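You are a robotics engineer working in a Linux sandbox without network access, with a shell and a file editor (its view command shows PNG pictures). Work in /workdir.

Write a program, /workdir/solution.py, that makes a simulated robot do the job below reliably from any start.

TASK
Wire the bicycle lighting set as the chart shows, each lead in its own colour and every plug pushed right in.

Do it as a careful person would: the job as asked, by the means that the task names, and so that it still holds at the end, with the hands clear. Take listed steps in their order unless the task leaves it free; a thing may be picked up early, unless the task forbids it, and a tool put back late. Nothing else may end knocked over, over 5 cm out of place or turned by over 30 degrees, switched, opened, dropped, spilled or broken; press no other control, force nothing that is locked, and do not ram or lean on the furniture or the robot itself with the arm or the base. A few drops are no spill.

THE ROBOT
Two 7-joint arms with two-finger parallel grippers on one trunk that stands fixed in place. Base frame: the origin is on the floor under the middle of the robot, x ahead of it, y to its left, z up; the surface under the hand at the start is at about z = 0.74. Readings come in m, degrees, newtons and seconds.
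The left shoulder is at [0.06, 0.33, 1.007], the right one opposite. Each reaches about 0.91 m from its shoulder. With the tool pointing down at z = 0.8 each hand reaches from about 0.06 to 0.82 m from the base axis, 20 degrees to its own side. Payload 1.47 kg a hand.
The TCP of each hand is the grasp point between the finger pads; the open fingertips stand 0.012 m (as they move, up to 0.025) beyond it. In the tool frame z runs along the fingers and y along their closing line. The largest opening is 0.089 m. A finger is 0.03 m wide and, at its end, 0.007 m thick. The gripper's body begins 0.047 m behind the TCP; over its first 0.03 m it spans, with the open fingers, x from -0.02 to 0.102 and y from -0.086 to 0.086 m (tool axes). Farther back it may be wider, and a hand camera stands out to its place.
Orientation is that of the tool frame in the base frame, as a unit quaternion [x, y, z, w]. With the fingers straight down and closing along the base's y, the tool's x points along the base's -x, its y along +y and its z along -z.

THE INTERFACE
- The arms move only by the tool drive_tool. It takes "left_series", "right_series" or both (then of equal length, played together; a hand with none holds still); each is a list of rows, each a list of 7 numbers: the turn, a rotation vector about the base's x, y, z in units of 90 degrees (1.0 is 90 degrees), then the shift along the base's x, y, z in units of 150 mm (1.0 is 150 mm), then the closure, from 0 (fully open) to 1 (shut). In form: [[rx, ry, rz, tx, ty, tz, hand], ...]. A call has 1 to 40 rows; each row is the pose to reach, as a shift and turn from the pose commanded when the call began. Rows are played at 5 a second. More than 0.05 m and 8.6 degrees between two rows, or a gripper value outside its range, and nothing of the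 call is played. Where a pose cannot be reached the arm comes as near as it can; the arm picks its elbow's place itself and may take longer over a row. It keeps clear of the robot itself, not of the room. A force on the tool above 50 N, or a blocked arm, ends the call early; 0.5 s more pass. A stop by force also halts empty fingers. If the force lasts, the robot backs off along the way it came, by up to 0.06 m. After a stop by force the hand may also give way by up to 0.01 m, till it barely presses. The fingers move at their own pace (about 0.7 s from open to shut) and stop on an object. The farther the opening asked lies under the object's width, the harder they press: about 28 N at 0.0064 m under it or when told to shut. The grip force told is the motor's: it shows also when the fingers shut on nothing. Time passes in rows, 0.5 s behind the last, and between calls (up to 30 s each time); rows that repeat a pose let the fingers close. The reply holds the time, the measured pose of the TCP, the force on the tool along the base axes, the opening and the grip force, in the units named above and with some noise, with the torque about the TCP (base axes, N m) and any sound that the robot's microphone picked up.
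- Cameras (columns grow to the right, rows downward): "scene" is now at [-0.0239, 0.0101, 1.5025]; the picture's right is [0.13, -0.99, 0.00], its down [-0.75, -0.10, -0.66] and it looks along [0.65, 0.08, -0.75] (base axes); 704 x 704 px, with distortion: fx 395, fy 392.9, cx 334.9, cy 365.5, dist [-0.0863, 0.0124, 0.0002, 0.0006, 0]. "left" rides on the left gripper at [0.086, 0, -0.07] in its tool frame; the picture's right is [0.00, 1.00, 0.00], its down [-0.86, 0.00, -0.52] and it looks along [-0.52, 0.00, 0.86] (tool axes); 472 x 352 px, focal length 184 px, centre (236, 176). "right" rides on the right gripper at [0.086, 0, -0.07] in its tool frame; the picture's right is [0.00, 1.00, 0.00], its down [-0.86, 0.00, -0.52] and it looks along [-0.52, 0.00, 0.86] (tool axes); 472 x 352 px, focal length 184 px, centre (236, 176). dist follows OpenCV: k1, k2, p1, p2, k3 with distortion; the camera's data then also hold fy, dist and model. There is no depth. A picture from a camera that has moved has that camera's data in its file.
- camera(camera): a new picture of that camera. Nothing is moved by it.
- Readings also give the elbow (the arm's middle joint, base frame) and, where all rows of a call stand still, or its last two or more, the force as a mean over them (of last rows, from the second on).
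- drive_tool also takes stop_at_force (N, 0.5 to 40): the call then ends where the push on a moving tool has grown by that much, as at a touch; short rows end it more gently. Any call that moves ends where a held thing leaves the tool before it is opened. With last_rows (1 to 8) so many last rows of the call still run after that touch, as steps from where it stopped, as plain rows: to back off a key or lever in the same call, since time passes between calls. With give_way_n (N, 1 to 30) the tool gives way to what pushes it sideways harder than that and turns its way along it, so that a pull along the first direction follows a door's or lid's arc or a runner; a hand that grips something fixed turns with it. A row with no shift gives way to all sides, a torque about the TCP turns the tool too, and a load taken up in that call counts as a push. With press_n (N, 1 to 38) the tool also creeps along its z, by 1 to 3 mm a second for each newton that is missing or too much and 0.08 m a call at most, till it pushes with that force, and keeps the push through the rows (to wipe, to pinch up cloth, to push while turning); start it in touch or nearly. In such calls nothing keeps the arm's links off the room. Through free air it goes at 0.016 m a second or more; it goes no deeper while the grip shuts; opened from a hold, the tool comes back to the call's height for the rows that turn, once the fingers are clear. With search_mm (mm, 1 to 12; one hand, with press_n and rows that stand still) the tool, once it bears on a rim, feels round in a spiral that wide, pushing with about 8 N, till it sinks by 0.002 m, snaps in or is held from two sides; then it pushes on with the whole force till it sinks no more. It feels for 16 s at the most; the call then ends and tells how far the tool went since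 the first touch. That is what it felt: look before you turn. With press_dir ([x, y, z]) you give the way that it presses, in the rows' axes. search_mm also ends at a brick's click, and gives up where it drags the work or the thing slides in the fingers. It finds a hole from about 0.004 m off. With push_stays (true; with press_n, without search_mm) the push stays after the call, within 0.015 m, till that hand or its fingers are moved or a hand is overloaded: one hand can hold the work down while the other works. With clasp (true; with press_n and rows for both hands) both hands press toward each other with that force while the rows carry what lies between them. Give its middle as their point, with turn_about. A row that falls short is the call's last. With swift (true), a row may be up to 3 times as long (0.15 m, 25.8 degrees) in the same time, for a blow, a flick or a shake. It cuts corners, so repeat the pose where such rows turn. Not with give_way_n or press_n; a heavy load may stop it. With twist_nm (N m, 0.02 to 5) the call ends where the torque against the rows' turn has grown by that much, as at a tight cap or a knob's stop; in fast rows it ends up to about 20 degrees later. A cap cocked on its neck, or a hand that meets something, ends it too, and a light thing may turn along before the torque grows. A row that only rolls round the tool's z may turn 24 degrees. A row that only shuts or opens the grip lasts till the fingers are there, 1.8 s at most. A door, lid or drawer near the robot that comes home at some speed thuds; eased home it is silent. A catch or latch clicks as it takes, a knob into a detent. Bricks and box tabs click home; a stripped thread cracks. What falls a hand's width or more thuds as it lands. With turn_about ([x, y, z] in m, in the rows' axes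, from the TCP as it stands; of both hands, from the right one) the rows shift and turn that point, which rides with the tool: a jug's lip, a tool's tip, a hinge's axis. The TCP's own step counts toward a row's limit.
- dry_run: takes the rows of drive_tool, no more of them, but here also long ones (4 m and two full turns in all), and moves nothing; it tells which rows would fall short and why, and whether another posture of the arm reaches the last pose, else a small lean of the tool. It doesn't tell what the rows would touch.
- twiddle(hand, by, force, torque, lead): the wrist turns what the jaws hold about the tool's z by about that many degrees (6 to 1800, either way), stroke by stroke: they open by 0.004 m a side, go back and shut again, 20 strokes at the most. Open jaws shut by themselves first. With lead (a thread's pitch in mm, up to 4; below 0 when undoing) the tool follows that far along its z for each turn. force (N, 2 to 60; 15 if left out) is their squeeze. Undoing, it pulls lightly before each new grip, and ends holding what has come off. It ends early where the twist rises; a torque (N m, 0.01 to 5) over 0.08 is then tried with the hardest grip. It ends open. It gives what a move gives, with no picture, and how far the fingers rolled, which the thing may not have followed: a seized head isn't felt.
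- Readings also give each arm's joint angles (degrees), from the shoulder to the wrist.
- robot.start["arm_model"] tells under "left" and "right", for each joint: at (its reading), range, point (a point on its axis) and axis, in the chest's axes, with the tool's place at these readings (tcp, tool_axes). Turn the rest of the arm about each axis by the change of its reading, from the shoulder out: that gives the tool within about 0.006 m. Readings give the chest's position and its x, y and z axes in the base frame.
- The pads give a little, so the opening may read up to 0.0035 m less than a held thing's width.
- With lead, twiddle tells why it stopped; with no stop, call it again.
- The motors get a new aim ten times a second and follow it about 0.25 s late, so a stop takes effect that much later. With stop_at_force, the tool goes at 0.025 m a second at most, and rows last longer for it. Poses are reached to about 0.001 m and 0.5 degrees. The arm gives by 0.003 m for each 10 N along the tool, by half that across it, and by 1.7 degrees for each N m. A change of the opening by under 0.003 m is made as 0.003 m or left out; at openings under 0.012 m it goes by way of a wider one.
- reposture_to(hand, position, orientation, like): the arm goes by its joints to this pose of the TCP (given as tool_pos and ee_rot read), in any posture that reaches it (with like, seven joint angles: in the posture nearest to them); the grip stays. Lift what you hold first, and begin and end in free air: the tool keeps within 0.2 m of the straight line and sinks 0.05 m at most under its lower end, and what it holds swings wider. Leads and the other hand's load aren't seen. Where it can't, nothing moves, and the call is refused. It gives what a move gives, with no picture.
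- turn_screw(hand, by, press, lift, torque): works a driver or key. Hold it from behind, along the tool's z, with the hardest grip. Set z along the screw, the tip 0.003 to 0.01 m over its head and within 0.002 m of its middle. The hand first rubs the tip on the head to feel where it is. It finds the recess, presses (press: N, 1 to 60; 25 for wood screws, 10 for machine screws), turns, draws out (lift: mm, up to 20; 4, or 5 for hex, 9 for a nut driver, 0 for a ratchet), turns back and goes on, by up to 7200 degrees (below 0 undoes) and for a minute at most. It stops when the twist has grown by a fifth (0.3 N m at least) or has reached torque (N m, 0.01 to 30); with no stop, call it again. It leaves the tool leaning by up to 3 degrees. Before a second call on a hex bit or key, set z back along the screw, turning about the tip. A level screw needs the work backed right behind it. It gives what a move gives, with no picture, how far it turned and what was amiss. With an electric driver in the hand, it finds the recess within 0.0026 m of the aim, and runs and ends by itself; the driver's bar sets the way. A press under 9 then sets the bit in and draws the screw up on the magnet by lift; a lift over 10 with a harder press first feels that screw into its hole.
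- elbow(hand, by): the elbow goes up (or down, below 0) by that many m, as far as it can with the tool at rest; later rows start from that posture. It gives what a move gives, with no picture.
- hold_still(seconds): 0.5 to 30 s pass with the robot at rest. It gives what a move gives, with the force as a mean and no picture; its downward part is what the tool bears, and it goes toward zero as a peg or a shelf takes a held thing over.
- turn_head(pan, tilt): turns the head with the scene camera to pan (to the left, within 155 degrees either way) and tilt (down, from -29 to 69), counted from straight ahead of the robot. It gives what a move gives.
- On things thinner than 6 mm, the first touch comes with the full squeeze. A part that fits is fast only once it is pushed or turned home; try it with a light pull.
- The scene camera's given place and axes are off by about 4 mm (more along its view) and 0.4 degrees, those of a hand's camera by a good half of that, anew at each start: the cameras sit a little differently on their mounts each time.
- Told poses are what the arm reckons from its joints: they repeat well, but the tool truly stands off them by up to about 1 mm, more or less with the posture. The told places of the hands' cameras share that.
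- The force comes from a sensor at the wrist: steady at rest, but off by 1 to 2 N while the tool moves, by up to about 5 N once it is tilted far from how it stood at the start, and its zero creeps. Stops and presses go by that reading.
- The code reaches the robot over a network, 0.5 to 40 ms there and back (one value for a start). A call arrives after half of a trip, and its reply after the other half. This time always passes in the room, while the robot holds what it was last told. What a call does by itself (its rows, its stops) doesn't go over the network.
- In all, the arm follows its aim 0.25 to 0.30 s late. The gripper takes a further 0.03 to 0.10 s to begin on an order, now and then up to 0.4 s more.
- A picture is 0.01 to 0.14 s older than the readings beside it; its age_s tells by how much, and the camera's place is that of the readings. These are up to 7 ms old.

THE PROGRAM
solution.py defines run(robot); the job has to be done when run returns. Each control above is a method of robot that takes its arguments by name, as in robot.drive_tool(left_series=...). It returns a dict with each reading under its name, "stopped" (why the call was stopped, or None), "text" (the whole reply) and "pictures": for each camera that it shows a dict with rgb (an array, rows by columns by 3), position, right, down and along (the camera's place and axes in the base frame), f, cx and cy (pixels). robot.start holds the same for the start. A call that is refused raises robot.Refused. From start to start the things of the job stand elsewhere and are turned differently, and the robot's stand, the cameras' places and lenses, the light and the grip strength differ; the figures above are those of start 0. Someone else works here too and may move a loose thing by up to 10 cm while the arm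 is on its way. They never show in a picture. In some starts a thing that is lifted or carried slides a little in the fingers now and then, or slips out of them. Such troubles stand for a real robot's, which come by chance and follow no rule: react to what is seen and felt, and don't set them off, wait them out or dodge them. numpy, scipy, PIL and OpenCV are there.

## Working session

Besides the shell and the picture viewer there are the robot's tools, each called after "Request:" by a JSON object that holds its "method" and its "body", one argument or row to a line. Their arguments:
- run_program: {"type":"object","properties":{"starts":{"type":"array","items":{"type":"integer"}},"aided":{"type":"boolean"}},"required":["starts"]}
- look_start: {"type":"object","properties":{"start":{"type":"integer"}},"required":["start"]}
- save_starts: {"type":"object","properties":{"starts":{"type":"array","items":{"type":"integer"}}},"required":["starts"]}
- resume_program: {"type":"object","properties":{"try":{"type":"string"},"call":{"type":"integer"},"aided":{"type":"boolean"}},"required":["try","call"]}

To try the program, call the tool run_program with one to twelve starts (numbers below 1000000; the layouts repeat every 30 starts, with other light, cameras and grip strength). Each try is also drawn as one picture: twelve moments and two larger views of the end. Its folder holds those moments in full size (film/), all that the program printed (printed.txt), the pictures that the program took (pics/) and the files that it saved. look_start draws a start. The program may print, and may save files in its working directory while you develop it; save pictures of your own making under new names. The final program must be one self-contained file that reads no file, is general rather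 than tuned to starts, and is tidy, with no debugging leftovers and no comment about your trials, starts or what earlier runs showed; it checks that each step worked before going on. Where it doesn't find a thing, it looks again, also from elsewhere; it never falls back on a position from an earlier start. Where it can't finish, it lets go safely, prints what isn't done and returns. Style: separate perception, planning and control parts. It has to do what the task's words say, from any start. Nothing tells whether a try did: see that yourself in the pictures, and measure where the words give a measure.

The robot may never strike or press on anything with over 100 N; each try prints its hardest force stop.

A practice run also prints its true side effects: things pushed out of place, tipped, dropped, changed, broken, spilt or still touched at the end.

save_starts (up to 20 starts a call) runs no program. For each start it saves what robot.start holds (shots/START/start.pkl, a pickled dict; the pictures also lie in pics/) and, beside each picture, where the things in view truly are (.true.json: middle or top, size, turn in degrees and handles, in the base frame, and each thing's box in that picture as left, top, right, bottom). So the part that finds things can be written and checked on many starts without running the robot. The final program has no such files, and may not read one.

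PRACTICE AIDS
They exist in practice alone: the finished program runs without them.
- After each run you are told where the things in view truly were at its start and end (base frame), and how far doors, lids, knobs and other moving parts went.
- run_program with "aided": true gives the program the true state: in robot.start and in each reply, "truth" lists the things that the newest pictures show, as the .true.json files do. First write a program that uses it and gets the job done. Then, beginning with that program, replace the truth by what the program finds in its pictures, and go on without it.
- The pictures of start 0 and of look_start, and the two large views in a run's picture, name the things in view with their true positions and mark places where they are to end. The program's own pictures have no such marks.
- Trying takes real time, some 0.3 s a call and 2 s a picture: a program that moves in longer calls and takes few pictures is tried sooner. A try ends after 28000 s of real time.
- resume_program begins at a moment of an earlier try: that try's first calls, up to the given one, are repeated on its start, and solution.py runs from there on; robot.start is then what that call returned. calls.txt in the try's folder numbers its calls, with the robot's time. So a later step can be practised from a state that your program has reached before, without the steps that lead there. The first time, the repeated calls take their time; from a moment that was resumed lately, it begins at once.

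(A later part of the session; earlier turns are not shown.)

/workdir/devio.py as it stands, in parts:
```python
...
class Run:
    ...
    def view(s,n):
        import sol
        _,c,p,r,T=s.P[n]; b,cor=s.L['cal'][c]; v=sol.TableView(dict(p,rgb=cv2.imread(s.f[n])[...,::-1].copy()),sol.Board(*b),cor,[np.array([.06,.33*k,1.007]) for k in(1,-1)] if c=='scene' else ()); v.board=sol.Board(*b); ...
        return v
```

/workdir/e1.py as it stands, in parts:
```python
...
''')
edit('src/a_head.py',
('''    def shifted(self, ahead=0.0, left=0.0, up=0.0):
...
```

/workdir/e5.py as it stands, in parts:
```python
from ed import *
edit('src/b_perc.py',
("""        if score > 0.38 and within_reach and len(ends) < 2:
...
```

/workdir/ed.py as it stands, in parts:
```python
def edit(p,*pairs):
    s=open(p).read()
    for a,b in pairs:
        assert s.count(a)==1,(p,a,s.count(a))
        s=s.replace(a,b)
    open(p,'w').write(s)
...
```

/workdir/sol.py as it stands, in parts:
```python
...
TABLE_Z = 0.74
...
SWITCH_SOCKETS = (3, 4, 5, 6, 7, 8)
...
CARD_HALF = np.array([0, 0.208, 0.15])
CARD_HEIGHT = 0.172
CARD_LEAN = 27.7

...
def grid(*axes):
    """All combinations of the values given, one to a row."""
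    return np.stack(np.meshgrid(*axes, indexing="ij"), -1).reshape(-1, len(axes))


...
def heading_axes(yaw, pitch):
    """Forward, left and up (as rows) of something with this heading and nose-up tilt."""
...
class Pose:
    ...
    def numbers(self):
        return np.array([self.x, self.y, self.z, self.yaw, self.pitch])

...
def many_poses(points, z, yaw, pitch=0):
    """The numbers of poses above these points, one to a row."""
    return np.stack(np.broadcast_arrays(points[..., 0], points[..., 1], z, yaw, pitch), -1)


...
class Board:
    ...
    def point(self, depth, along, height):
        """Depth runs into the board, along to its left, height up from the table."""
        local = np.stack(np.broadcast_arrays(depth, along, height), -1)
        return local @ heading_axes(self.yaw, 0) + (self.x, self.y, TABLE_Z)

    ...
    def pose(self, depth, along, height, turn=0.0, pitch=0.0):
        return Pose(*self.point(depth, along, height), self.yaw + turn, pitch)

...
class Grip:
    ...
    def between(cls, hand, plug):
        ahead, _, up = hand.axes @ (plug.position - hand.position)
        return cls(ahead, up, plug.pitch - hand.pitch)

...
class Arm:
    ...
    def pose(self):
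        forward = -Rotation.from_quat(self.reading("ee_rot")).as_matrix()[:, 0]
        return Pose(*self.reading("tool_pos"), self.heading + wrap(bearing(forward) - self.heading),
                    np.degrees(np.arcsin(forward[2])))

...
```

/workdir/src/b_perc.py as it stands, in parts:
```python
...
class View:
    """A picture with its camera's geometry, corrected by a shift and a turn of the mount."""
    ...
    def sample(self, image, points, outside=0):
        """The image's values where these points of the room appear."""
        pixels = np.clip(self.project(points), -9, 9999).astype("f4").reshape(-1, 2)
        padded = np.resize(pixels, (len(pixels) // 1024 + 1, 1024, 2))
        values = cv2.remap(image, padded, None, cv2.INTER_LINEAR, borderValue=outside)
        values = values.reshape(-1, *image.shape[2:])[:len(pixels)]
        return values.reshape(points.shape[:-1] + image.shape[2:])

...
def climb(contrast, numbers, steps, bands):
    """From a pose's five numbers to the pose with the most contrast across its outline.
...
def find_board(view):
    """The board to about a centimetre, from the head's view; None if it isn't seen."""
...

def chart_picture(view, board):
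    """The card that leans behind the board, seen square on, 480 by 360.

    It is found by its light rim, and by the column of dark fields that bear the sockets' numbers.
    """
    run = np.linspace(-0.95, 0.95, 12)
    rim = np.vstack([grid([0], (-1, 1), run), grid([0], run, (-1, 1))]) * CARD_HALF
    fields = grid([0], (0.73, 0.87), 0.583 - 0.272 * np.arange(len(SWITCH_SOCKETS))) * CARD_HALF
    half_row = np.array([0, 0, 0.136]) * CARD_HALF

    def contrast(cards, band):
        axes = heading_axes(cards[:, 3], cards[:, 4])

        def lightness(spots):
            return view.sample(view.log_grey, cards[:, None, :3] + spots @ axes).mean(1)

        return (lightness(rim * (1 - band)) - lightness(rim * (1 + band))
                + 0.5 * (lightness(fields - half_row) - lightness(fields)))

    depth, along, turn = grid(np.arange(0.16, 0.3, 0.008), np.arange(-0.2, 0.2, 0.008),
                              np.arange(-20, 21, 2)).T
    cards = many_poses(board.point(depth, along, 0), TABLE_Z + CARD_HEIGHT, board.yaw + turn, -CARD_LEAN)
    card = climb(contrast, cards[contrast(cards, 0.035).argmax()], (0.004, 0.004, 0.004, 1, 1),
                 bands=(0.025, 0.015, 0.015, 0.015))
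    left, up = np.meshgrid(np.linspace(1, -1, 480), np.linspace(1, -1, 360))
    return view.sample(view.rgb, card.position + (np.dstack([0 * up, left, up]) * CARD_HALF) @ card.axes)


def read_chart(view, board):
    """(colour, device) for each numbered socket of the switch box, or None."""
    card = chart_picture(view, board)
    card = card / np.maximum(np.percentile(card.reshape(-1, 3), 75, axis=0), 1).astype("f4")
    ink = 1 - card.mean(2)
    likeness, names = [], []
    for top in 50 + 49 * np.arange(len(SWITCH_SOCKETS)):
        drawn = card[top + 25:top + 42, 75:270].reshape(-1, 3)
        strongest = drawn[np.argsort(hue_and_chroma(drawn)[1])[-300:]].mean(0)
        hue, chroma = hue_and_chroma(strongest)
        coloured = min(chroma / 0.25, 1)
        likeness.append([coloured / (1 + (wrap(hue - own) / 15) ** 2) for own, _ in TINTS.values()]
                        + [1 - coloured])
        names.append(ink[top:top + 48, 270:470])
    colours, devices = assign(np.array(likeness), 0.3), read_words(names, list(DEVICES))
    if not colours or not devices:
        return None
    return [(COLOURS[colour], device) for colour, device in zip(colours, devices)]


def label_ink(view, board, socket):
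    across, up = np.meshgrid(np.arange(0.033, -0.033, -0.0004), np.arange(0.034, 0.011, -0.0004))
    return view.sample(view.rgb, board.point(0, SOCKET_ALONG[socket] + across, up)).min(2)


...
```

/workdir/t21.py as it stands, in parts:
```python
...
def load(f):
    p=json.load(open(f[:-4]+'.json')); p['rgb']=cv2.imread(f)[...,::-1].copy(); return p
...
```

```bash
cd /workdir; cat > /tmp/e.py <<'EOF'
from ed import *
between('src/b_perc.py','def chart_picture(view, board):','def read_chart(view, board):','''def find_cards(view, board):
    """Poses that the chart's card may have, the likeliest first.

    It is known by its light rim, and by the column of dark fields that bear the sockets' numbers.
    """
    run = np.linspace(-0.95, 0.95, 12)
    rim = np.vstack([grid([0], (-1, 1), run), grid([0], run, (-1, 1))]) * CARD_HALF
    fields = grid([0], (0.73, 0.87), 0.583 - 0.272 * np.arange(len(SWITCH_SOCKETS))) * CARD_HALF
    half_row = np.array([0, 0, 0.136]) * CARD_HALF

    def contrast(cards, band):
        axes = heading_axes(cards[:, 3], cards[:, 4])

        def lightness(spots):
            return view.sample(view.log_grey, cards[:, None, :3] + spots @ axes).mean(1)

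        return (lightness(rim * (1 - band)) - lightness(rim * (1 + band))
                + 0.5 * (lightness(fields - half_row) - lightness(fields)))

    depth, along, turn = grid(np.arange(0.15, 0.29, 0.008), np.arange(-0.2, 0.2, 0.008),
                              np.arange(-15, 16, 2)).T
    found = []
    for height in CARD_HEIGHT + np.arange(-2, 3) * 0.012:
        cards = many_poses(board.point(depth, along, 0), TABLE_Z + height, board.yaw + turn, -CARD_LEAN)
        found.append(climb(contrast, cards[contrast(cards, 0.035).argmax()], (0.004, 0.004, 0.004, 1, 1),
                           bands=(0.025, 0.015, 0.015, 0.015)))
    return sorted(found, key=lambda card: -contrast(card.numbers[None], 0.015)[0])


''')
edit('src/b_perc.py',('''def read_chart(view, board):
    """(colour, device) for each numbered socket of the switch box, or None."""
    card = chart_picture(view, board)
''','''def read_card(view, pose):
    """(colour, device) for each numbered socket of the switch box, or None."""
    left, up = np.meshgrid(np.linspace(1, -1, 480), np.linspace(1, -1, 360))
    card = view.sample(view.rgb, pose.position + (np.dstack([0 * up, left, up]) * CARD_HALF) @ pose.axes)
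'''),('''def label_ink(''','''def read_chart(view, board):
    return next(filter(None, (read_card(view, pose) for pose in find_cards(view, board))), None)


def label_ink('''))
edit('src/a_head.py',('CARD_HEIGHT = 0.172\nCARD_LEAN = 27.7','CARD_HEIGHT = 0.18\nCARD_LEAN = 28.5'))
EOF
PYTHONPATH=. python3 /tmp/e.py; sh build.sh
cat > t22.py <<'EOF'
import sys,json,cv2,numpy as np,glob,time,os
from sol import *
import sol
from multiprocessing import Pool
cv2.setNumThreads(1)
oa=sol.assign; M=[]
def a(s,m):
    rows,cols=linear_sum_assignment(-s); ch=s[:,cols]; loss=np.diag(ch)[:,None]+np.diag(ch)-ch-ch.T
    M.append((round(float(loss[np.triu_indices(6,1)].min()),2),round(float(np.diag(ch).min()),2))); return oa(s,m)
sol.assign=a
RIGHT=[('red','DYNAMO'),('white','SPEEDOMETER'),('green','BATTERY'),('blue','HORN'),('yellow','FRONT LAMP'),('orange','REAR LAMP')]
fs=[sorted(glob.glob(d+'/pics/0*scene.png'))[1] for d in sorted(glob.glob('runs/01[0-9]*')) if len(glob.glob(d+'/pics/0*scene.png'))>1 and '015' not in d]+sorted(glob.glob('runs/016_start85393/pics/0*scene.png'))[2:5]+sorted(glob.glob('runs/016_start330739/pics/0*scene.png'))[2:5]+sorted(glob.glob('shots/*/pics/000_scene.png'))
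def one(f):
    p=json.load(open(f[:-4]+'.json')); p['rgb']=cv2.imread(f)[...,::-1].copy()
    v=View(p); b=find_board(v); M.clear(); t=time.time()
    r=b and read_chart(v,b); return (f,'OK' if r==RIGHT else 'NOBOARD' if b is None else r,list(M),round(time.time()-t,1))
with Pool(2) as P:
    for r in P.imap(one,fs): print(*r,flush=True)
EOF
time OMP_NUM_THREADS=1 python3 t22.py > v/t22.txt; grep -c OK v/t22.txt; grep -v OK v/t22.txt; awk 'length($0)>85' v/t22.txt | grep OK
```

```text
Still running in the background as job /tmp/bash_jobs.1000/1c0add544d48 (pid 8245).
```

```bash
cd /workdir; cat lg.py; python3 lg.py 016_108077 | head -60; python3 lg.py 016_219408 | head -60
```

```text
import sys,re
r=sys.argv[1].replace('_','_start'); lo,hi=[int(x) for x in (sys.argv[2:4] or (0,99999))]
n=0; scene=0; line=''
for l in open(f'runs/{r}/dbg.txt'):
    m=re.match(r'\s+#(\d+) ',l)
    if m:
        n=int(m.group(1))
        if 'cam scene' in l: scene=n
        f=re.search(r'F \[(.*?)\]',l)
        if lo<=n<=hi and f and 'press' not in l and max(abs(float(x)) for x in f.group(1).split(','))>12 and 'snap' not in l: line+=f' [F#{n} {f.group(1)}]'
        continue
    if not lo<=n<=hi: continue
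    if l.startswith(('wire','shift','place','inspect')):
        print(line); l=re.sub(r'\.\d| p-?0','',l.strip()); line=f'S{scene} '+l.replace('wire [, Wiring','W').replace('shift [, Shift','S').replace('place [, Placing','P').replace(')]','')
    elif l.startswith('>>>'): line+=' => '+l[4:].strip().replace('trying again: ','')[:45]
    elif l.startswith('surroundings'): line+=' '+''.join(c for c,v in zip('CHL',re.findall('True|False',l)) if v=='True')
    elif l.startswith('reach_down') and float(l.split('->')[1])>.0015: line+=' short%.1f'%(1e3*float(l.split('->')[1]))
    elif l.startswith('push_home'): line+=' '+l.split('->')[1].strip()
    elif l.startswith('seating_gap') and len(sys.argv)>4: line+=' gap'+l.split('->')[1].strip()
print(line)
 => chart: 1 - red - DYNAMO => chart: 2 - white - SPEEDOMETER => chart: 3 - green - BATTERY => chart: 4 - blue - HORN => chart: 5 - yellow - FRONT LAMP => chart: 6 - orange - REAR LAMP
S41 W(red, left0/72, (619,174,746 y2), 0  True short [-1.6  0.7  0.4] => red plug is in
S72 S(red left0/72 (573,144,745 y-27) end (528,144,773 y-13) 
S95 P(red, left1/-40, (564,117,746 y-59), (565,121,746 y-29) 
S119 P(red, left1/-40, (567,125,746 y-51), (565,91,746 y-29) 
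S143 P(red, left1/-40, (566,96,746 y-56), (535,106,746 y-29) 
S167 P(red, left1/-40, (546,117,746 y-68), (580,256,746 y-9) 
S191 W(red, left0/72, (582,258,746 y-10), 3  True short [1.1 0.8 0.1] => red plug is in
S222 W(yellow, right0/20, (556,-33,746 y7), 9  True short [-0.1  1.3  0. ] => yellow plug is in
S253 W(yellow, left0/20, (548,30,746 y22), 7  True short [0.3 0.8 0. ] => yellow plug is in
S285 S(green left0/20 (278,-199,742 y64) end (334,-15,773 y99) 
S309 W(green, left0/40, (473,132,746 y45), 1 H True short [-0.5  0.7  0.6] => green plug is in
S341 W(green, right0/20, (538,53,746 y-57), 5  True short [1.4 1.6 0.2] => green plug is in
S372 S(orange right0/20 (347,-136,742 y-87) end (367,-163,773 y-102) 
S396 W(orange, right0/20, (567,-151,746 y-13), 8  True short [ 0.1  1.5 -0.1] => orange plug is in
S427 W(orange, right0/58, (560,-230,746 y-39), 11  True short [ 1.1  1.4 -0.2] => orange plug is in
S458 S(blue right0/20 (330,173,742 y-87) end (379,-184,773 y-92) 
S482 W(blue, right0/20, (568,-135,746 y-3), 6  True short [-0.5  1.7 -0.1] => blue plug is in
S513 W(blue, right0/40, (577,-193,746 y-33), 10  True short [-0.4  1.5  1.5] => blue plug is in
S545 S(white left0/20 (336,309,742 y118) end (347,-107,773 y155) 
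S569 W(white, left0/40, (413,84,746 y55), 2  True short [0.3 0.8 0.4] => white plug is in
S601 W(white, left0/72, (528,38,746 y-44), 4  True short [-2.   0.9  1.2] => white plug is in
S601 inspect [] => all leads are in
 => chart: 1 - red - DYNAMO => chart: 2 - white - SPEEDOMETER => chart: 3 - green - BATTERY => chart: 4 - blue - HORN => chart: 5 - yellow - FRONT LAMP => chart: 6 - orange - REAR LAMP
S41 S(yellow left0/20 (304,30,742 y95) end (331,-132,773 y136) 
S65 W(yellow, right0/40, (530,-119,746 y3), 9  True short [-1.2 -0.1  0.9] => yellow plug is in
S98 W(yellow, left0/20, (480,-20,746 y24), 7  True short [-0.8  0.9  0.2] => yellow plug is in
S130 W(orange, left0/20, (459,-153,746 y17), 8  True short [-0.8  0.7 -0.2] => orange plug is in
S162 W(orange, right0/40, (486,-213,746 y-41), 11  True short [-0.4  0.4  0.1] => orange plug is in
S194 S(blue right0/20 (281,205,742 y-53) end (331,-199,773 y-67)  short1.6
S218 W(blue, left0/20, (499,-109,746 y11), 6 HL True short [-3.2  0.6  3. ] => blue plug is in
S253 W(blue, right0/40, (523,-236,746 y-51), 10  True short [-0.2  0.4 -0.2] => blue plug is in
S284 S(white left1/20 (314,434,742 y-132) end (328,205,773 y-95) => the white cord isn't where it was seen
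S299 S(white left1/20 (321,461,742 y-150) end (375,263,773 y-170) => the white cord isn't where it was seen
S314 S(white left0/20 (344,376,742 y179) end (383,150,773 y176) 
S338 W(white, right0/20, (496,150,746 y-6), 4  True short [0.1 0.2 0.3] => white plug is in
S369 W(white, left0/40, (480,378,746 y64), 2  True short [-1.   0.8  0.1] => white plug is in
S400 S(red left0/20 (337,-11,742 y122) end (328,295,773 y92) 
S424 W(red, left0/40, (526,255,746 y1), 3  True short [-0.6  0.8  0.2] => red plug is in
S456 W(red, left0/58, (523,328,746 y35), 0  True short [-2.9  0.8  1.3] => red plug is in
S489 S(green right0/20 (351,-310,742 y-105) end (318,-147,773 y-12) 
S513 W(green, left0/40, (318,53,746 y76), 1  True short [-0.5  0.7 -0.2] => green plug is in
S543 W(green, right0/20, (447,59,746 y-55), 5  True short [-0.8  0.1  0.2] => green plug is in
S543 inspect [] => all leads are in
```

```bash
cd /workdir; awk '/#191 /,/#253 /' runs/016_start108077/dbg.txt | cut -c1-200 | sed -n 18,48p; echo; awk '/#513 /,/#543 /' runs/016_start219408/dbg.txt | cut -c1-200 | sed -n 18,50p; grep seating_gap runs/016_start108077/dbg.txt runs/016_start219408/dbg.txt | cut -c1-150
```

```text
surroundings [[V196, V200, V203], red, (578.3,256.3,746.5 y-11.6 p0.0), 0.0065] -> Surroundings(False, False, False) 
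  #204 t387 drive l  p [575.5, 256.6, 819.7] F [0.4, 0.0, 0.0] w 22.1 J [-48, 34, 60, 120, -155]  
  #205 t389 drive l  p [575.7, 257.1, 789.9] F [0.7, -0.2, 0.1] w 22.1 J [-44, 36, 55, 120, -152]  
  #206 t390 drive l  p [575.9, 257.1, 789.7] F [0.4, 0.0, 0.0] w 22.1 J [-44, 36, 55, 120, -152]  
  #207 t392 drive l {'stop_': 3.5} p [575.4, 257.4, 768.1] F [0.5, 0.0, 0.0] w 22.1 J [-43, 38, 52, 120, -150]  
reach_down [left, (575.8,256.9,767.7 y-11.6 p6.0), 0.022, None] -> 0.000437 
  #208 t393 drive l  p [575.5, 257.3, 768.2] F [0.4, -0.1, 0.0] w 13.3 J [-42, 39, 52, 119, -151]  
pick [, Wiring(red, left0/72, (582.1,258.0,746.5 y-10.8 p0.0), 3), (649.6,135.8,780.0 y0.1 p0.0)] -> [left, Grip(4.2,-22.2,p-5.9)] 
  #209 t404 drive l {'stop_': 5} p [617.1, 135.2, 801.9] F [0.4, 0.1, -0.2] w 12.7 J [-22, 44, 49, 102, -131]  
  #210 t405 drive l  p [624.8, 135.7, 801.8] F [0.4, 0.0, -0.2] w 12.7 J [-21, 45, 49, 100, -132]  
  #211 t406 drive l  p [626.0, 136.0, 802.0] F [0.4, 0.2, -0.1] w 12.7 J [-21, 45, 49, 100, -132]  
  #212 t408 drive l {'press': 10} p [633.7, 134.8, 802.0] F [-9.5, 1.3, 2.4] w 12.7 J [-20, 46, 48, 97, -133]  
  #213 t411 drive l {'press': 20} p [638.3, 134.7, 801.8] F [-12.0, 2.0, 3.5] w 12.7 J [-19, 47, 48, 95, -134] snap 
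  #214 t412 drive l  p [638.1, 134.8, 801.6] F [-3.3, -0.2, -0.2] w 12.7 J [-19, 47, 48, 96, -134]  
  #215 t413 drive l  p [638.1, 134.9, 801.6] F [-1.7, -1.6, -2.0] w 12.7 J [-19, 46, 48, 96, -134]  
push_home [, left, (639.2,135.7,801.7 y0.1 p5.9)] -> True short [1.1 0.8 0.1]
  #216 t414 drive l  p [638.9, 136.0, 802.7] F [0.4, 0.0, -0.1] w 22.1 J [-19, 46, 48, 96, -133]  
  #217 t417 drive l {'stop_': 4} p [637.6, 134.7, 861.3] F [0.4, -0.1, -0.1] w 22.1 J [-21, 41, 52, 94, -137]  
  #218 t419 hold_ r  p [440.6, -599.5, 959.9] F [0.5, -0.2, 0.1] w 88.9 J [-69, -4, 34, 124, -149]  
  #219 cam left
seating_gap [V219, red, (645.6,135.8,780.0 y0.1 p0.0)] -> 0.0005 
>>> red plug is in
  #220 t421 drive l  p [574.8, 134.6, 930.0] F [0.3, 0.0, -0.1] w 22.1 J [-34, 26, 63, 107, -139]  
  #221 t423 repos l {'like': [-75, -7, 40, 123, 5, 63, -153]} p [441.0, 599.8, 960.0] F [0.3, 0.0, 0.1] w 22.1 J [-68, -4, 33, 124, -149]  
  #222 cam scene
survey [] ->  white[[(514.5,414.5,746.5 y20.8 p0.0), (537.0,352.3,746.5 y22.2 p0.0)] [None, None] -- n72] green[[(480.8,-185.6,746.5 y-0.8 p0.0), (477.2,-253.6,746.5 y-2.5 p0.0)] [None, None] -- n73] 
order [, ] -> [yellow, green, orange, blue, white] 
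wire [, Wiring(yellow, right0/20, (556.0,-33.5,746.5 y7.0 p0.0), 9)]
  #223 t428 drive r  p [440.3, -599.4, 959.9] F [0.2, 0.5, 0.2] w 22.1 J [-69, -5, 34, 124, -150]  
  #224 t431 repos r {'like': [15, 27, 20, 91, -10, 64, -150]} p [567.3, -28.1, 930.3] F [0.1, 0.3, 0.8] w 22.1 J [14, 26, 21, 90, -150]  
  #225 t433 drive r  p [604.1, -27.3, 852.4] F [0.0, 0.2, 0.5] w 22.1 J [15, 38, 19, 85, -150]  

surroundings [[V518, V522, V525], green, (315.5,50.4,746.5 y77.8 p0.0), 0.0065] -> Surroundings(False, False, False) 
  #526 t1060 drive l  p [315.1, 48.1, 819.7] F [0.8, -0.5, 0.9] w 22.1 J [-16, 1, 66, 143, -46]  
  #527 t1062 drive l  p [315.3, 47.2, 789.6] F [0.3, -0.1, 0.8] w 22.1 J [-12, 11, 60, 143, -34]  
  #528 t1062 drive l  p [315.3, 47.2, 789.7] F [0.6, -0.3, 0.9] w 22.1 J [-12, 11, 60, 143, -34]  
  #529 t1065 drive l {'stop_': 3.5} p [314.5, 47.8, 767.9] F [0.9, 0.1, 0.7] w 22.1 J [-7, 16, 54, 143, -28]  
reach_down [left, (315.0,47.9,767.7 y77.8 p6.0), 0.022, None] -> 0.000237 
  #530 t1066 drive l  p [314.5, 48.8, 767.9] F [0.7, 0.3, 0.4] w 13.1 J [-7, 16, 54, 143, -28]  
pick [, Wiring(green, left0/40, (318.3,53.1,746.5 y76.5 p0.0), 1), (598.2,305.6,780.0 y-0.0 p0.0)] -> [left, Grip(3.0,-21.9,p-6.2)] 
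  #531 t1086 drive l {'stop_': 5} p [566.6, 304.7, 801.3] F [0.7, -0.1, 0.7] w 13.1 J [-31, 22, 34, 125, -161]  
  #532 t1087 drive l  p [575.5, 306.1, 802.3] F [0.6, -0.4, 0.8] w 13.1 J [-30, 23, 34, 123, -161]  
  #533 t1088 drive l  p [574.4, 306.1, 802.3] F [0.7, -0.2, 0.6] w 12.8 J [-30, 23, 33, 123, -161]  
  #534 t1090 drive l {'press': 10} p [589.5, 304.8, 801.7] F [-7.3, -0.8, 4.5] w 12.8 J [-29, 26, 33, 119, -160] snap 
  #535 t1091 drive l  p [589.4, 304.8, 801.6] F [-2.2, -0.9, 2.0] w 12.8 J [-29, 25, 33, 120, -160]  
  #536 t1092 drive l  p [589.4, 304.9, 801.6] F [0.5, -2.7, 0.8] w 12.8 J [-29, 25, 33, 120, -160]  
push_home [, left, (588.9,305.6,801.4 y-0.0 p6.2)] -> True short [-0.5  0.7 -0.2]
  #537 t1094 drive l  p [589.3, 305.8, 801.3] F [0.6, 0.1, 0.5] w 22.1 J [-29, 25, 32, 120, -160]  
  #538 t1097 drive l {'stop_': 4} p [588.9, 304.3, 862.3] F [0.5, -0.2, 1.0] w 22.1 J [-33, 18, 37, 118, -165]  
  #539 t1098 hold_ r  p [439.9, -599.1, 960.4] F [-0.2, -0.1, 0.2] w 22.1 J [-70, -5, 35, 124, -150]  
  #540 cam left
seating_gap [V540, green, (594.2,305.6,780.0 y-0.0 p0.0)] -> 0.001 
>>> green plug is in
  #541 t1101 drive l  p [522.8, 304.5, 930.1] F [0.8, -0.5, 0.6] w 22.1 J [-86, 36, 99, 125, -145]  
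  #542 t1104 repos l {'like': [-75, -7, 40, 123, 5, 63, -153]} p [440.3, 599.3, 959.3] F [0.9, -0.4, 0.8] w 22.1 J [-78, -5, 42, 124, -150]  
  #543 cam scene
runs/016_start108077/dbg.txt:seating_gap [V69, red, (645.1,400.8,780.0 y0.1 p0.0)] -> -0.00125 
runs/016_start108077/dbg.txt:seating_gap [V219, red, (645.6,135.8,780.0 y0.1 p0.0)] -> 0.0005 
runs/016_start108077/dbg.txt:seating_gap [V250, yellow, (645.0,-108.6,780.0 y0.0 p0.0)] -> 0.0005 
runs/016_start108077/dbg.txt:seating_gap [V282, yellow, (645.8,-0.2,780.0 y0.1 p0.0)] -> -0.0005 
runs/016_start108077/dbg.txt:seating_gap [V338, green, (645.3,305.8,780.0 y0.1 p0.0)] -> -0.00075 
runs/016_start108077/dbg.txt:seating_gap [V369, green, (645.0,68.4,780.0 y0.0 p0.0)] -> 2.602e-18 
runs/016_start108077/dbg.txt:seating_gap [V424, orange, (645.0,-33.6,780.0 y0.0 p0.0)] -> -0.00025 
runs/016_start108077/dbg.txt:seating_gap [V455, orange, (645.1,-298.6,780.0 y0.0 p0.0)] -> -0.0005 
runs/016_start108077/dbg.txt:seating_gap [V510, blue, (645.0,34.4,780.0 y0.0 p0.0)] -> 0.00025 
runs/016_start108077/dbg.txt:seating_gap [V542, blue, (645.1,-203.6,780.0 y0.0 p0.0)] -> 0.00075 
runs/016_start108077/dbg.txt:seating_gap [V598, white, (645.5,210.8,780.0 y0.1 p0.0)] -> 0.00025 
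runs/016_start108077/dbg.txt:seating_gap [V631, white, (645.7,101.8,780.0 y0.1 p0.0)] -> -0.00025 
runs/016_start108077/dbg.txt:seating_gap [V637, red, (645.1,400.8,780.0 y0.1 p0.0)] -> -0.001 
runs/016_start108077/dbg.txt:seating_gap [V641, green, (645.3,305.8,780.0 y0.1 p0.0)] -> -0.00075 
runs/016_start108077/dbg.txt:seating_gap [V645, white, (645.5,210.8,780.0 y0.1 p0.0)] -> 2.602e-18 
runs/016_start108077/dbg.txt:seating_gap [V649, red, (645.6,135.8,780.0 y0.1 p0.0)] -> 0.0005 
runs/016_start108077/dbg.txt:seating_gap [V653, white, (645.7,101.8,780.0 y0.1 p0.0)] -> 2.602e-18 
runs/016_start108077/dbg.txt:seating_gap [V657, green, (645.7,67.8,780.0 y0.1 p0.0)] -> -0.00025 
runs/016_start108077/dbg.txt:seating_gap [V661, blue, (645.8,33.8,780.0 y0.1 p0.0)] -> -0.00025 
runs/016_start108077/dbg.txt:seating_gap [V667, yellow, (645.8,-0.2,780.0 y0.1 p0.0)] -> -0.00025 
runs/016_start108077/dbg.txt:seating_gap [V671, orange, (645.9,-34.2,780.0 y0.1 p0.0)] -> -0.00025 
runs/016_start108077/dbg.txt:seating_gap [V677, yellow, (645.0,-108.6,780.0 y0.0 p0.0)] -> 2.602e-18 
runs/016_start108077/dbg.txt:seating_gap [V681, blue, (645.1,-203.6,780.0 y0.0 p0.0)] -> 0.00025 
runs/016_start108077/dbg.txt:seating_gap [V685, orange, (645.1,-298.6,780.0 y0.0 p0.0)] -> -0.00025 
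runs/016_start219408/dbg.txt:seating_gap [V95, yellow, (594.2,-110.0,780.0 y0.0 p0.0)] -> 0.0005 
runs/016_start219408/dbg.txt:seating_gap [V127, yellow, (594.0,-0.4,780.0 y-0.0 p0.0)] -> -0.00075 
runs/016_start219408/dbg.txt:seating_gap [V159, orange, (594.0,-34.4,780.0 y-0.0 p0.0)] -> -0.00075 
runs/016_start219408/dbg.txt:seating_gap [V191, orange, (594.2,-300.0,780.0 y0.0 p0.0)] -> 2.602e-18 
runs/016_start219408/dbg.txt:seating_gap [V250, blue, (594.0,33.6,780.0 y-0.0 p0.0)] -> -0.00025 
runs/016_start219408/dbg.txt:seating_gap [V281, blue, (594.2,-205.0,780.0 y0.0 p0.0)] -> 0.00025 
runs/016_start219408/dbg.txt:seating_gap [V366, white, (594.2,101.0,780.0 y0.0 p0.0)] -> 2.602e-18 
runs/016_start219408/dbg.txt:seating_gap [V397, white, (594.2,210.6,780.0 y-0.0 p0.0)] -> 0.00075 
runs/016_start219408/dbg.txt:seating_gap [V453, red, (594.1,135.6,780.0 y-0.0 p0.0)] -> 0.00025 
runs/016_start219408/dbg.txt:seating_gap [V486, red, (594.3,400.6,780.0 y-0.0 p0.0)] -> -0.00025 
runs/016_start219408/dbg.txt:seating_gap [V540, green, (594.2,305.6,780.0 y-0.0 p0.0)] -> 0.001 
runs/016_start219408/dbg.txt:seating_gap [V571, green, (594.2,67.0,780.0 y0.0 p0.0)] -> 2.602e-18 
runs/016_start219408/dbg.txt:seating_gap [V577, red, (594.3,400.6,780.0 y-0.0 p0.0)] -> -0.0005 
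runs/016_start219408/dbg.txt:seating_gap [V581, green, (594.2,305.6,780.0 y-0.0 p0.0)] -> 0.0005 
runs/016_start219408/dbg.txt:seating_gap [V585, white, (594.2,210.6,780.0 y-0.0 p0.0)] -> 0.00025 
runs/016_start219408/dbg.txt:seating_gap [V589, red, (594.1,135.6,780.0 y-0.0 p0.0)] -> -0.0005 
runs/016_start219408/dbg.txt:seating_gap [V593, white, (594.1,101.6,780.0 y-0.0 p0.0)] -> -0.0005 
runs/016_start219408/dbg.txt:seating_gap [V597, green, (594.1,67.6,780.0 y-0.0 p0.0)] -> -0.001 
runs/016_start219408/dbg.txt:seating_gap [V601, blue, (594.0,33.6,780.0 y-0.0 p0.0)] -> 2.602e-18 
runs/016_start219408/dbg.txt:seating_gap [V605, yellow, (594.0,-0.4,780.0 y-0.0 p0.0)] -> -0.00075 
runs/016_start219408/dbg.txt:seating_gap [V609, orange, (594.0,-34.4,780.0 y-0.0 p0.0)] -> -0.00125 
runs/016_start219408/dbg.txt:seating_gap [V615, yellow, (593.9,-109.4,780.0 y-0.0 p0.0)] -> 2.602e-18 
runs/016_start219408/dbg.txt:seating_gap [V621, blue, (594.2,-205.0,780.0 y0.0 p0.0)] -> 0.00025 
runs/016_start219408/dbg.txt:seating_gap [V625, orange, (594.2,-300.0,780.0 y0.0 p0.0)] -> 0.00025 
```

```bash
cd /workdir; cat v/t22.txt | wc -l; grep -c OK v/t22.txt; grep -v OK v/t22.txt | cut -c1-200; awk 'length($0)>90' v/t22.txt | grep OK; cat dev.py dev_trace.py
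```

```text
140
127
shots/14/pics/000_scene.png NOBOARD [] 0.0
shots/15/pics/000_scene.png NOBOARD [] 0.0
shots/2/pics/000_scene.png None [(1.38, 0.85), (0.0, 0.33), (1.38, 0.85), (0.0, 0.38), (1.38, 0.83), (0.04, 0.33), (1.38, 0.85), (0.05, 0.34), (1.38, 0.82), (0.01, 0.36)] 25.8
shots/23/pics/000_scene.png None [(1.37, 0.8), (0.08, 0.38), (1.37, 0.8), (0.07, 0.38), (1.37, 0.8), (0.05, 0.38), (1.37, 0.8), (0.11, 0.38), (1.37, 0.83), (0.08, 0.39)] 24.7
shots/700032/pics/000_scene.png NOBOARD [] 0.0
shots/700094/pics/000_scene.png NOBOARD [] 0.0
shots/700311/pics/000_scene.png None [(1.36, 0.84), (0.01, 0.31), (1.36, 0.84), (0.01, 0.31), (1.36, 0.8), (0.01, 0.32), (1.36, 0.84), (0.0, 0.3), (1.36, 0.8), (0.11, 0.33)] 27.3
shots/700497/pics/000_scene.png NOBOARD [] 0.0
shots/700559/pics/000_scene.png None [(1.38, 0.81), (0.06, 0.34), (1.38, 0.81), (0.06, 0.34), (1.38, 0.83), (0.09, 0.34), (1.38, 0.81), (0.04, 0.31), (1.38, 0.81), (0.03, 0.31)] 34.5
shots/710063/pics/000_scene.png NOBOARD [] 0.0
shots/710404/pics/000_scene.png NOBOARD [] 0.0
shots/710528/pics/000_scene.png NOBOARD [] 0.0
shots/720032/pics/000_scene.png None [(1.38, 0.81), (0.05, 0.36), (1.38, 0.81), (0.04, 0.35), (1.38, 0.81), (0.07, 0.36), (1.38, 0.81), (0.03, 0.35), (0.08, 0.0), (0.0, 0.37)] 41.4
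"""Dev wrapper: logs calls and perception results of sol.py to dbg.txt / log.pkl"""
import sys,pickle,time,traceback,builtins,importlib.util,shutil,os,re
import numpy as np
def fmt(x):
    n=type(x).__name__
    if n=='Pose': return f'({x.x*1000:.1f},{x.y*1000:.1f},{x.z*1000:.1f} y{x.yaw:.1f} p{x.pitch:.1f})'
    if n=='Grip': return f'Grip({x.ahead*1000:.1f},{x.up*1000:.1f},p{x.pitch:.1f})'
    if n=='Posture': return f'{x.side}{x.wrist}/{x.swivel}'
    if n=='Shift': return f'Shift({x.colour} {fmt(x.posture)} {fmt(x.place)} end {fmt(x.path[-1])})'
    if n=='Board': return f'Board({x.x*1000:.1f},{x.y*1000:.1f},{x.yaw:.2f})'
    if n=='Lead': return f'{x.colour}[{fmt(x.ends)} {x.sockets} {"".join("H" if h else "-" for h in x.hidden)} n{len(x.cord)}]'
    if n=='Arm': return x.side
    if n in('View','TableView'): return f'V{getattr(x,"idx","")}'
    if isinstance(x,(float,np.floating)): return f'{x:.4g}'
    if isinstance(x,np.ndarray): return np.array2string(x,precision=4,suppress_small=True,max_line_width=300) if x.size<10 else f'arr{x.shape}'
    if isinstance(x,dict): return 'pic' if 'rgb' in x else '{'+', '.join(f'{k}:{fmt(v)}' for k,v in x.items())+'}'
    if isinstance(x,(list,tuple)): return '['+', '.join(fmt(v) for v in x[:6])+']'
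    if n in('Job','Planner','Layout'): return ''
    if hasattr(x,'__dataclass_fields__'): return n+'('+', '.join((v.colour if type(v).__name__=='Lead' else fmt(v)) for v in (getattr(x,k) for k in x.__dataclass_fields__))+')'
    return str(x)
class Proxy:
    def __init__(s,robot,out): s.r=robot; s.out=out; s.start=robot.start; s.Refused=robot.Refused; s.n=0; s.pics=[]; s.last=robot.start; s.truth=None
    def __getattr__(s,name):
        f=getattr(s.r,name)
        def call(**kw):
            s.n+=1
            try: r=f(**kw)
            except s.Refused as e: s.out(f'  #{s.n} {name} REFUSED {e}'); raise
            if name=='camera':
                c=kw['camera']; p=r['pictures'][c]; p['idx']=s.n; s.truth=r.get('truth') or []
                s.pics.append((s.n,c,{k:v for k,v in p.items() if k!='rgb'},{k:v for k,v in s.last.items() if k not in('pictures','text','truth','arm_model')},s.truth))
                s.out(f'  #{s.n} cam {c}')
            elif name=='dry_run': s.out(f'  #{s.n} dry',[(k,str(v)[:200]) for k,v in r.items() if 'short' in k])
            else:
                s.last=r; side=kw.get('hand') or ('left' if 'left_series' in kw else 'right')
                opts={k[:5]:(np.round(v).astype(int).tolist() if k=='like' else v) for k,v in kw.items() if k in('stop_at_force','press_n','search_mm','like')}
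                s.out(f'  #{s.n} t{r["t"]:.0f} {name[:5]} {side[0]} {opts or ""} p',(np.array(r[side+'_tool_pos'])*1000).round(1).tolist(),'F',r[side+'_wrist_force'],'w',round(r[side+'_grip_width']*1000,1),'J',np.round(r[side+'_joint angles']).astype(int)[[0,1,2,3,6]].tolist(),r.get('heard') or '',r['stopped'] or '')
            return r
        return call
def restore(sol,P,run,n):
    """Job as it was in try `run` at call n"""
    d='/workdir/runs/'+run.replace('_','_start'); L=pickle.load(open(d+'/log.pkl','rb')); num=int(run.split('_')[1].split('-')[0])
    st=L.get('start') or pickle.load(open(f'/workdir/shots/{num}/start.pkl','rb'))
    P.start=dict(P.start,**{k:st[k] for k in('arm_model','chest axes','chest position')}); P.n=n
    J=sol.Job(P)
    for k,a in J.arms.items(): a.board=sol.Board(*L['cal'][k][0]); a.correction=L['cal'][k][1]; a.closure=1-a.opening/.089
    J.board=sol.Board(*L['cal']['scene'][0]); J.head_correction=L['cal']['scene'][1]
    J.chart=dict(red=(3,0),white=(4,2),green=(5,1),blue=(6,10),yellow=(7,9),orange=(8,11))
    if 'seated' in L: J.seated=set(max((k,v) for k,v in L['seated'] if k<=n)[1])
    else:
        txt=open(d+'/dbg.txt').read(); txt=txt[:txt.index(f'#{n} ')]
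        for l in txt.split('\n'):
            m=re.match(r'plug_in \[, \w+, \w+, (\d+)',l)
            if m: cur=int(m.group(1))
            if 'plug is in' in l: J.seated.add(cur)
    return J
def run(robot,hook=None,main=None):
    shutil.copy('/workdir/sol.py','sol_used.py')
    spec=importlib.util.spec_from_file_location('sol','sol_used.py'); sol=importlib.util.module_from_spec(spec); sys.modules['sol']=sol; spec.loader.exec_module(sol)
    f=open('dbg.txt','w'); out=lambda *a:print(*a,file=f,flush=True)
    P=Proxy(robot,out); recs=[]; said=[]; seated=[(0,())]; job=[]
    def pr(*a): out('>>>',*a); said.append(f'#{P.n} '+' '.join(map(str,a)))
    sol.print=pr
    def trace(owner,name,before=False,extra=None):
        if owner is None or not hasattr(owner,name): return
        fn=getattr(owner,name)
        def w(*a,**k):
            if job: seated.append((P.n,tuple(job[0].seated)))
            if before: out(f'{name}',fmt(list(a)))
            r=fn(*a,**k)
            if not before: out(f'{name}',fmt(list(a)),'->',fmt(r),extra(a,r) if extra else '')
            return r
        setattr(owner,name,w)
    def tr(colour,p):
        T=[t for t in P.truth or [] if t['name']==colour+' plug']
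        if not T or p is None: return ''
        t=min(T,key=lambda t:np.linalg.norm(t['centre']-p.position)); return f'TRUTH err {((p.position-t["centre"])@p.axes.T*1000).round(1)} yaw {t["yaw"]+90} tilt {t["tilt"]} z {t["centre"][2]}'
    vi=sol.View.__init__
    def vinit(s,p,*a): vi(s,p,*a); s.idx=p.get('idx')
    sol.View.__init__=vinit
    exec(open('/workdir/dev_trace.py').read(),dict(trace=trace,sol=sol,tr=tr,out=out,fmt=fmt,P=P,recs=recs,np=np))
    ji=sol.Job.__init__
    def jinit(s,r): ji(s,r); job.append(s)
    sol.Job.__init__=jinit
    if hook: hook(sol,P,out)
    t=time.time()
    try: main(sol,P,out) if main else sol.run(P)
    except Exception: out(traceback.format_exc()); print(traceback.format_exc()[-600:])
    J=job[0]; cal={k:(tuple(vars(a.board).values()) if a.board else None,a.correction) for k,a in J.arms.items()}
    cal['scene']=(tuple(vars(J.board).values()) if J.board else None,J.head_correction)
    pickle.dump(dict(pics=P.pics,cal=cal,grips=recs,seated=seated,start={k:P.start[k] for k in('arm_model','chest axes','chest position')}),open('log.pkl','wb'))
    again=[s for s in said if 'again' in s]; print(len(again),'setbacks;',[s[:60] for s in again[-3:]],said[-1:],'calls',P.n,'real',round(time.time()-t),'sim',P.last['t'])
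for n in('calibrate','seating_gap','measure_cord','surroundings'): trace(sol,n)
trace(sol,'measure_plug',extra=lambda a,r:tr(a[1],r))
trace(sol.Planner,'order'); trace(sol.Planner,'putting_back')
trace(sol.Job,'survey',extra=lambda a,r:' '.join(fmt(l) for l in r.leads.values() if l.loose))
for n in('wire','place','shift','inspect','let_go'): trace(sol.Job,n,True)
trace(sol.Job,'pick')
trace(sol.Job,'push_home',extra=lambda a,r:'short %s'%(((a[2].position-a[1].pose.position)*1000).round(1)))
trace(sol.Arm,'reach_down')
```

```bash
cd /workdir; python3 - <<'EOF'
import cv2,numpy as np
fs=[2,23,700311,700559,720032,14,700032,700094,700497,710063,710404,710528]
ims=[cv2.resize(cv2.imread(f'shots/{f}/pics/000_scene.png')[80:500,100:600],(400,336),interpolation=cv2.INTER_AREA) for f in fs]
cv2.imwrite('v/a.png',np.vstack([np.hstack(ims[i:i+4]) for i in (0,4,8)]))
EOF
```

```text
(no output)
```

View /workdir/v/a.png

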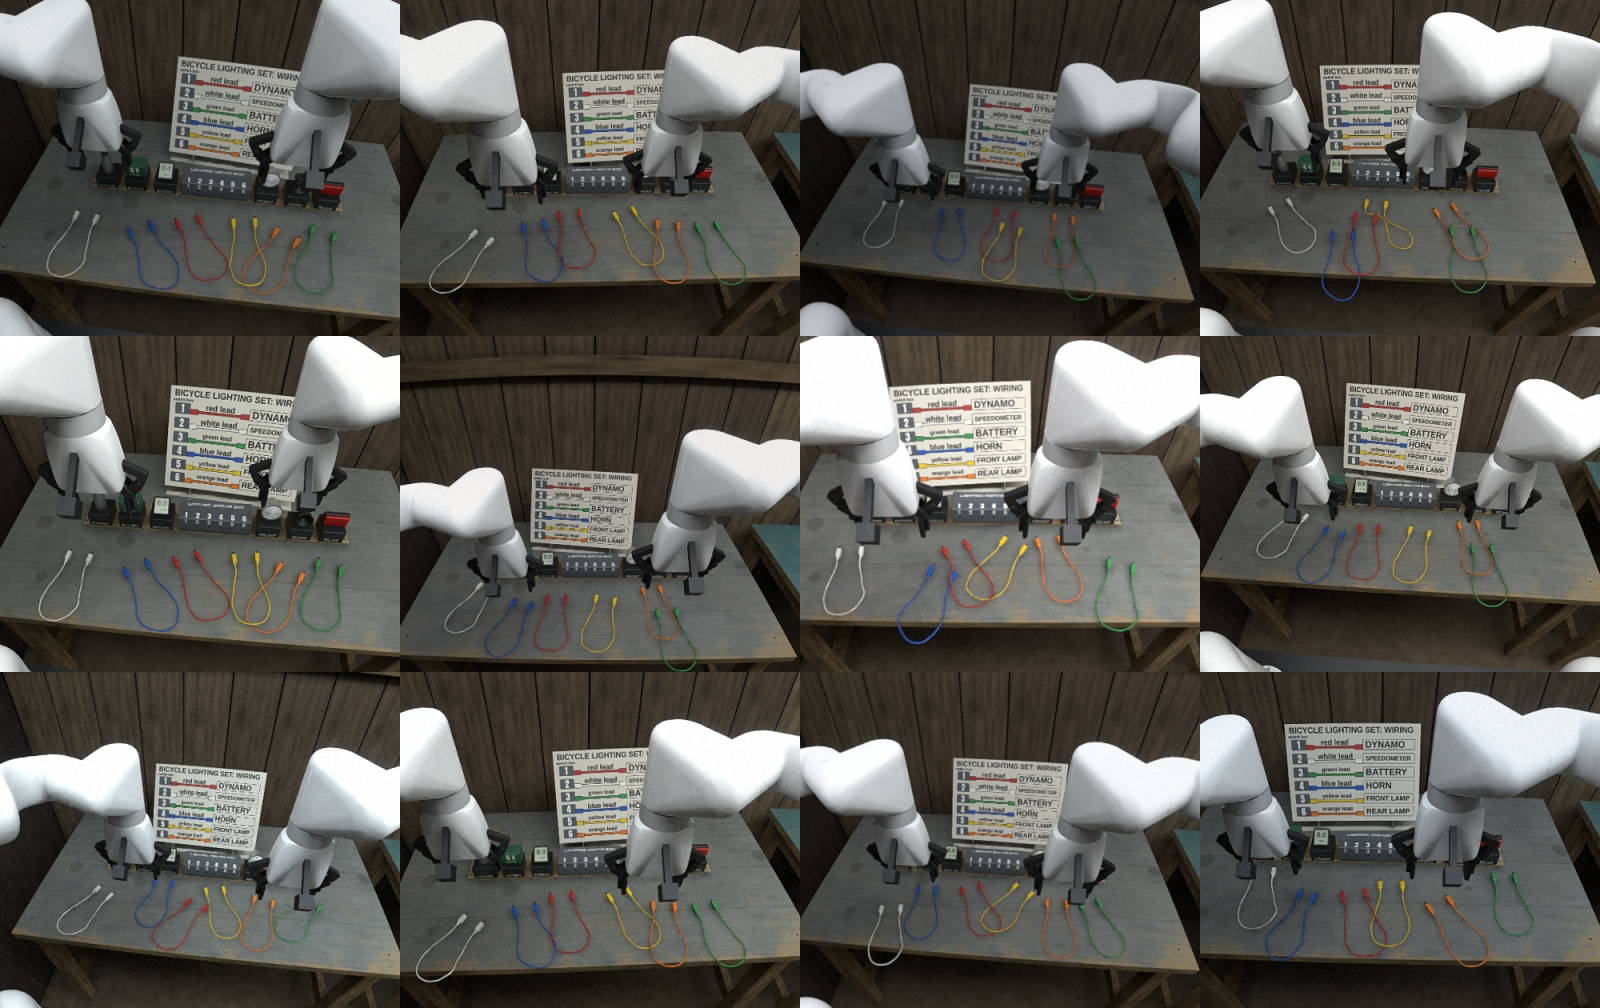

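```bash
cd /workdir; cat > t23.py <<'EOF'
import pickle,glob,re,numpy as np,collections
rows=[]
for d in sorted(glob.glob('runs/01[012]_*')):
    try: L=pickle.load(open(d+'/log.pkl','rb'))
    except Exception as e: continue
    txt=open(d+'/dbg.txt').read().split('\n')
    pics=[(p[0],p[4]) for p in L['pics'] if p[4]]
    for i,l in enumerate(txt):
        if ' snap' in l and 'press' in l:
            n=int(re.search(r'#(\d+)',l).group(1)); F=[float(x) for x in re.search(r'F \[(.*?)\]',l).group(1).split(',')]; P=[float(x) for x in re.search(r' p \[(.*?)\]',l).group(1).split(',')]
            f=int(re.search(r"'press': (\d+)",l).group(1))
            xs=[]
            for m,T in pics:
                if m>n:
                    c=[t['centre'] for t in T if 'plug' in t['name'] and abs(t['centre'][1]*1000-P[1])<8 and abs(t['centre'][2]-.78)<.003]
                    if c: xs.append(int(round(c[0][0]*1000)))
            if xs: rows.append((d[5:],n,f,F[0],(xs[0]-595+25)%50-25,(xs[-1]-595+25)%50-25))
print(collections.Counter((r[4],r[5]) for r in rows))
for f in (10,20,32,38):
    for k in (0,-1,-2,-3):
        s=[r[3] for r in rows if r[2]==f and r[4]==k]
        if s: print(f,k,len(s),np.percentile(s,[0,10,50,90,100]).round(1))
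print([r for r in rows if r[4]<-1 or r[5]<-1])
EOF
python3 t23.py; cat v/t22.txt | wc -l; grep -c OK v/t22.txt
```

```text
Counter({(0, 0): 258, (-1, -1): 28, (0, -1): 7, (-1, 0): 2, (0, -3): 1})
10 -1 2 [-7.6 -7.6 -7.6 -7.5 -7.5]
20 0 203 [-22.4 -21.5 -20.1 -18.6 -15.7]
20 -1 21 [-21.6 -21.2 -19.7 -16.  -15. ]
32 0 63 [-33.3 -32.7 -31.8 -30.8 -29.8]
32 -1 7 [-32.6 -32.2 -31.9 -31.3 -30.9]
[('010_start4', 266, 20, -19.8, 0, -3)]
150
137
```

```bash
cd /workdir; cat runs/01[46]_*/dbg.txt | grep seating_gap | awk '{print $NF}' | python3 -c "
import sys,collections
print(sorted(collections.Counter((round(float(l)*1000,2) if 'None' not in l else 99) for l in sys.stdin).items()))"; grep -n "#266 " -A12 runs/010_start4/dbg.txt | cut -c1-160; python3 - <<'EOF'
import pickle
L=pickle.load(open('/workdir/runs/010_start4/log.pkl','rb'))
import re
l=[x for x in open('/workdir/runs/010_start4/dbg.txt') if '#266 ' in x][0]
P=[float(x) for x in re.search(r' p \[(.*?)\]',l).group(1).split(',')]
last=None
for p in L['pics']:
    if p[0]>266:
        c=[t['centre'] for t in p[4] if 'plug' in t['name'] and abs(t['centre'][1]*1000-P[1])<8 and abs(t['centre'][2]-.78)<.003]
        if c and c!=last: print(p[0],p[1],c); last=c
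EOF
```

```text
[(-2.25, 1), (-2.0, 1), (-1.75, 3), (-1.5, 12), (-1.25, 24), (-1.0, 29), (-0.75, 65), (-0.5, 94), (-0.25, 97), (0.0, 83), (0.25, 57), (0.5, 27), (0.75, 13), (1.0, 8), (1.25, 8), (1.5, 8), (1.75, 4), (2.0, 2), (2.5, 2), (99, 6)]
349:  #266 t557 drive l {'press': 20} p [689.5, 399.4, 801.6] F [-19.8, 0.9, 5.1] w 12.7 J [-47, 56, 56, 88, -158] snap 
350-  #267 t558 drive l  p [689.4, 399.5, 801.4] F [-4.8, 0.2, 0.1] w 12.7 J [-47, 56, 56, 89, -158]  
351-  #268 t559 drive l  p [689.3, 399.5, 801.3] F [0.5, 2.0, -2.9] w 12.7 J [-48, 56, 56, 89, -158]  
352-push_home [, left, (689.3,398.5,801.1 y-0.0 p6.2)] -> True short [-0.  -1.  -0.2]
353-  #269 t560 drive l  p [689.8, 398.6, 802.0] F [0.2, 0.1, 0.0] w 21.9 J [-48, 56, 57, 89, -158]  
354-  #270 t564 drive l {'stop_': 4} p [689.2, 399.7, 861.4] F [0.4, -0.1, -0.5] w 21.9 J [-49, 51, 60, 88, -160]  
355-  #271 cam left
356-seating_gap [V271, red, (694.5,398.5,780.0 y-0.0 p0.0)] -> -0.0005 
357->>> red plug is in
358-  #272 t565 drive l  p [622.9, 399.3, 930.4] F [0.3, -0.4, -0.3] w 21.9 J [-66, 38, 73, 102, -161]  
359-  #273 t567 repos l {'like': [-75, -7, 40, 123, 5, 63, -153]} p [439.4, 600.2, 959.9] F [0.1, -0.1, -0.5] w 21.9 J [-73, -5, 38, 124, -150]  
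360-  #274 cam scene
361-survey [] ->  red[[(695.0,399.0,780.0 y-0.0 p0.0), (607.9,224.3,746.5 y-34.0 p0.0)] [0, None] -- n73] white[[(530.2,355.2,746.5 y11.2 p0.0), (366.1,659.7,74
271 left [[0.695, 0.4, 0.78]]
743 scene [[0.692, 0.401, 0.781]]
757 left [[0.692, 0.399, 0.78]]
767 left [[0.693, 0.398, 0.78]]
770 left [[0.692, 0.399, 0.78]]
```

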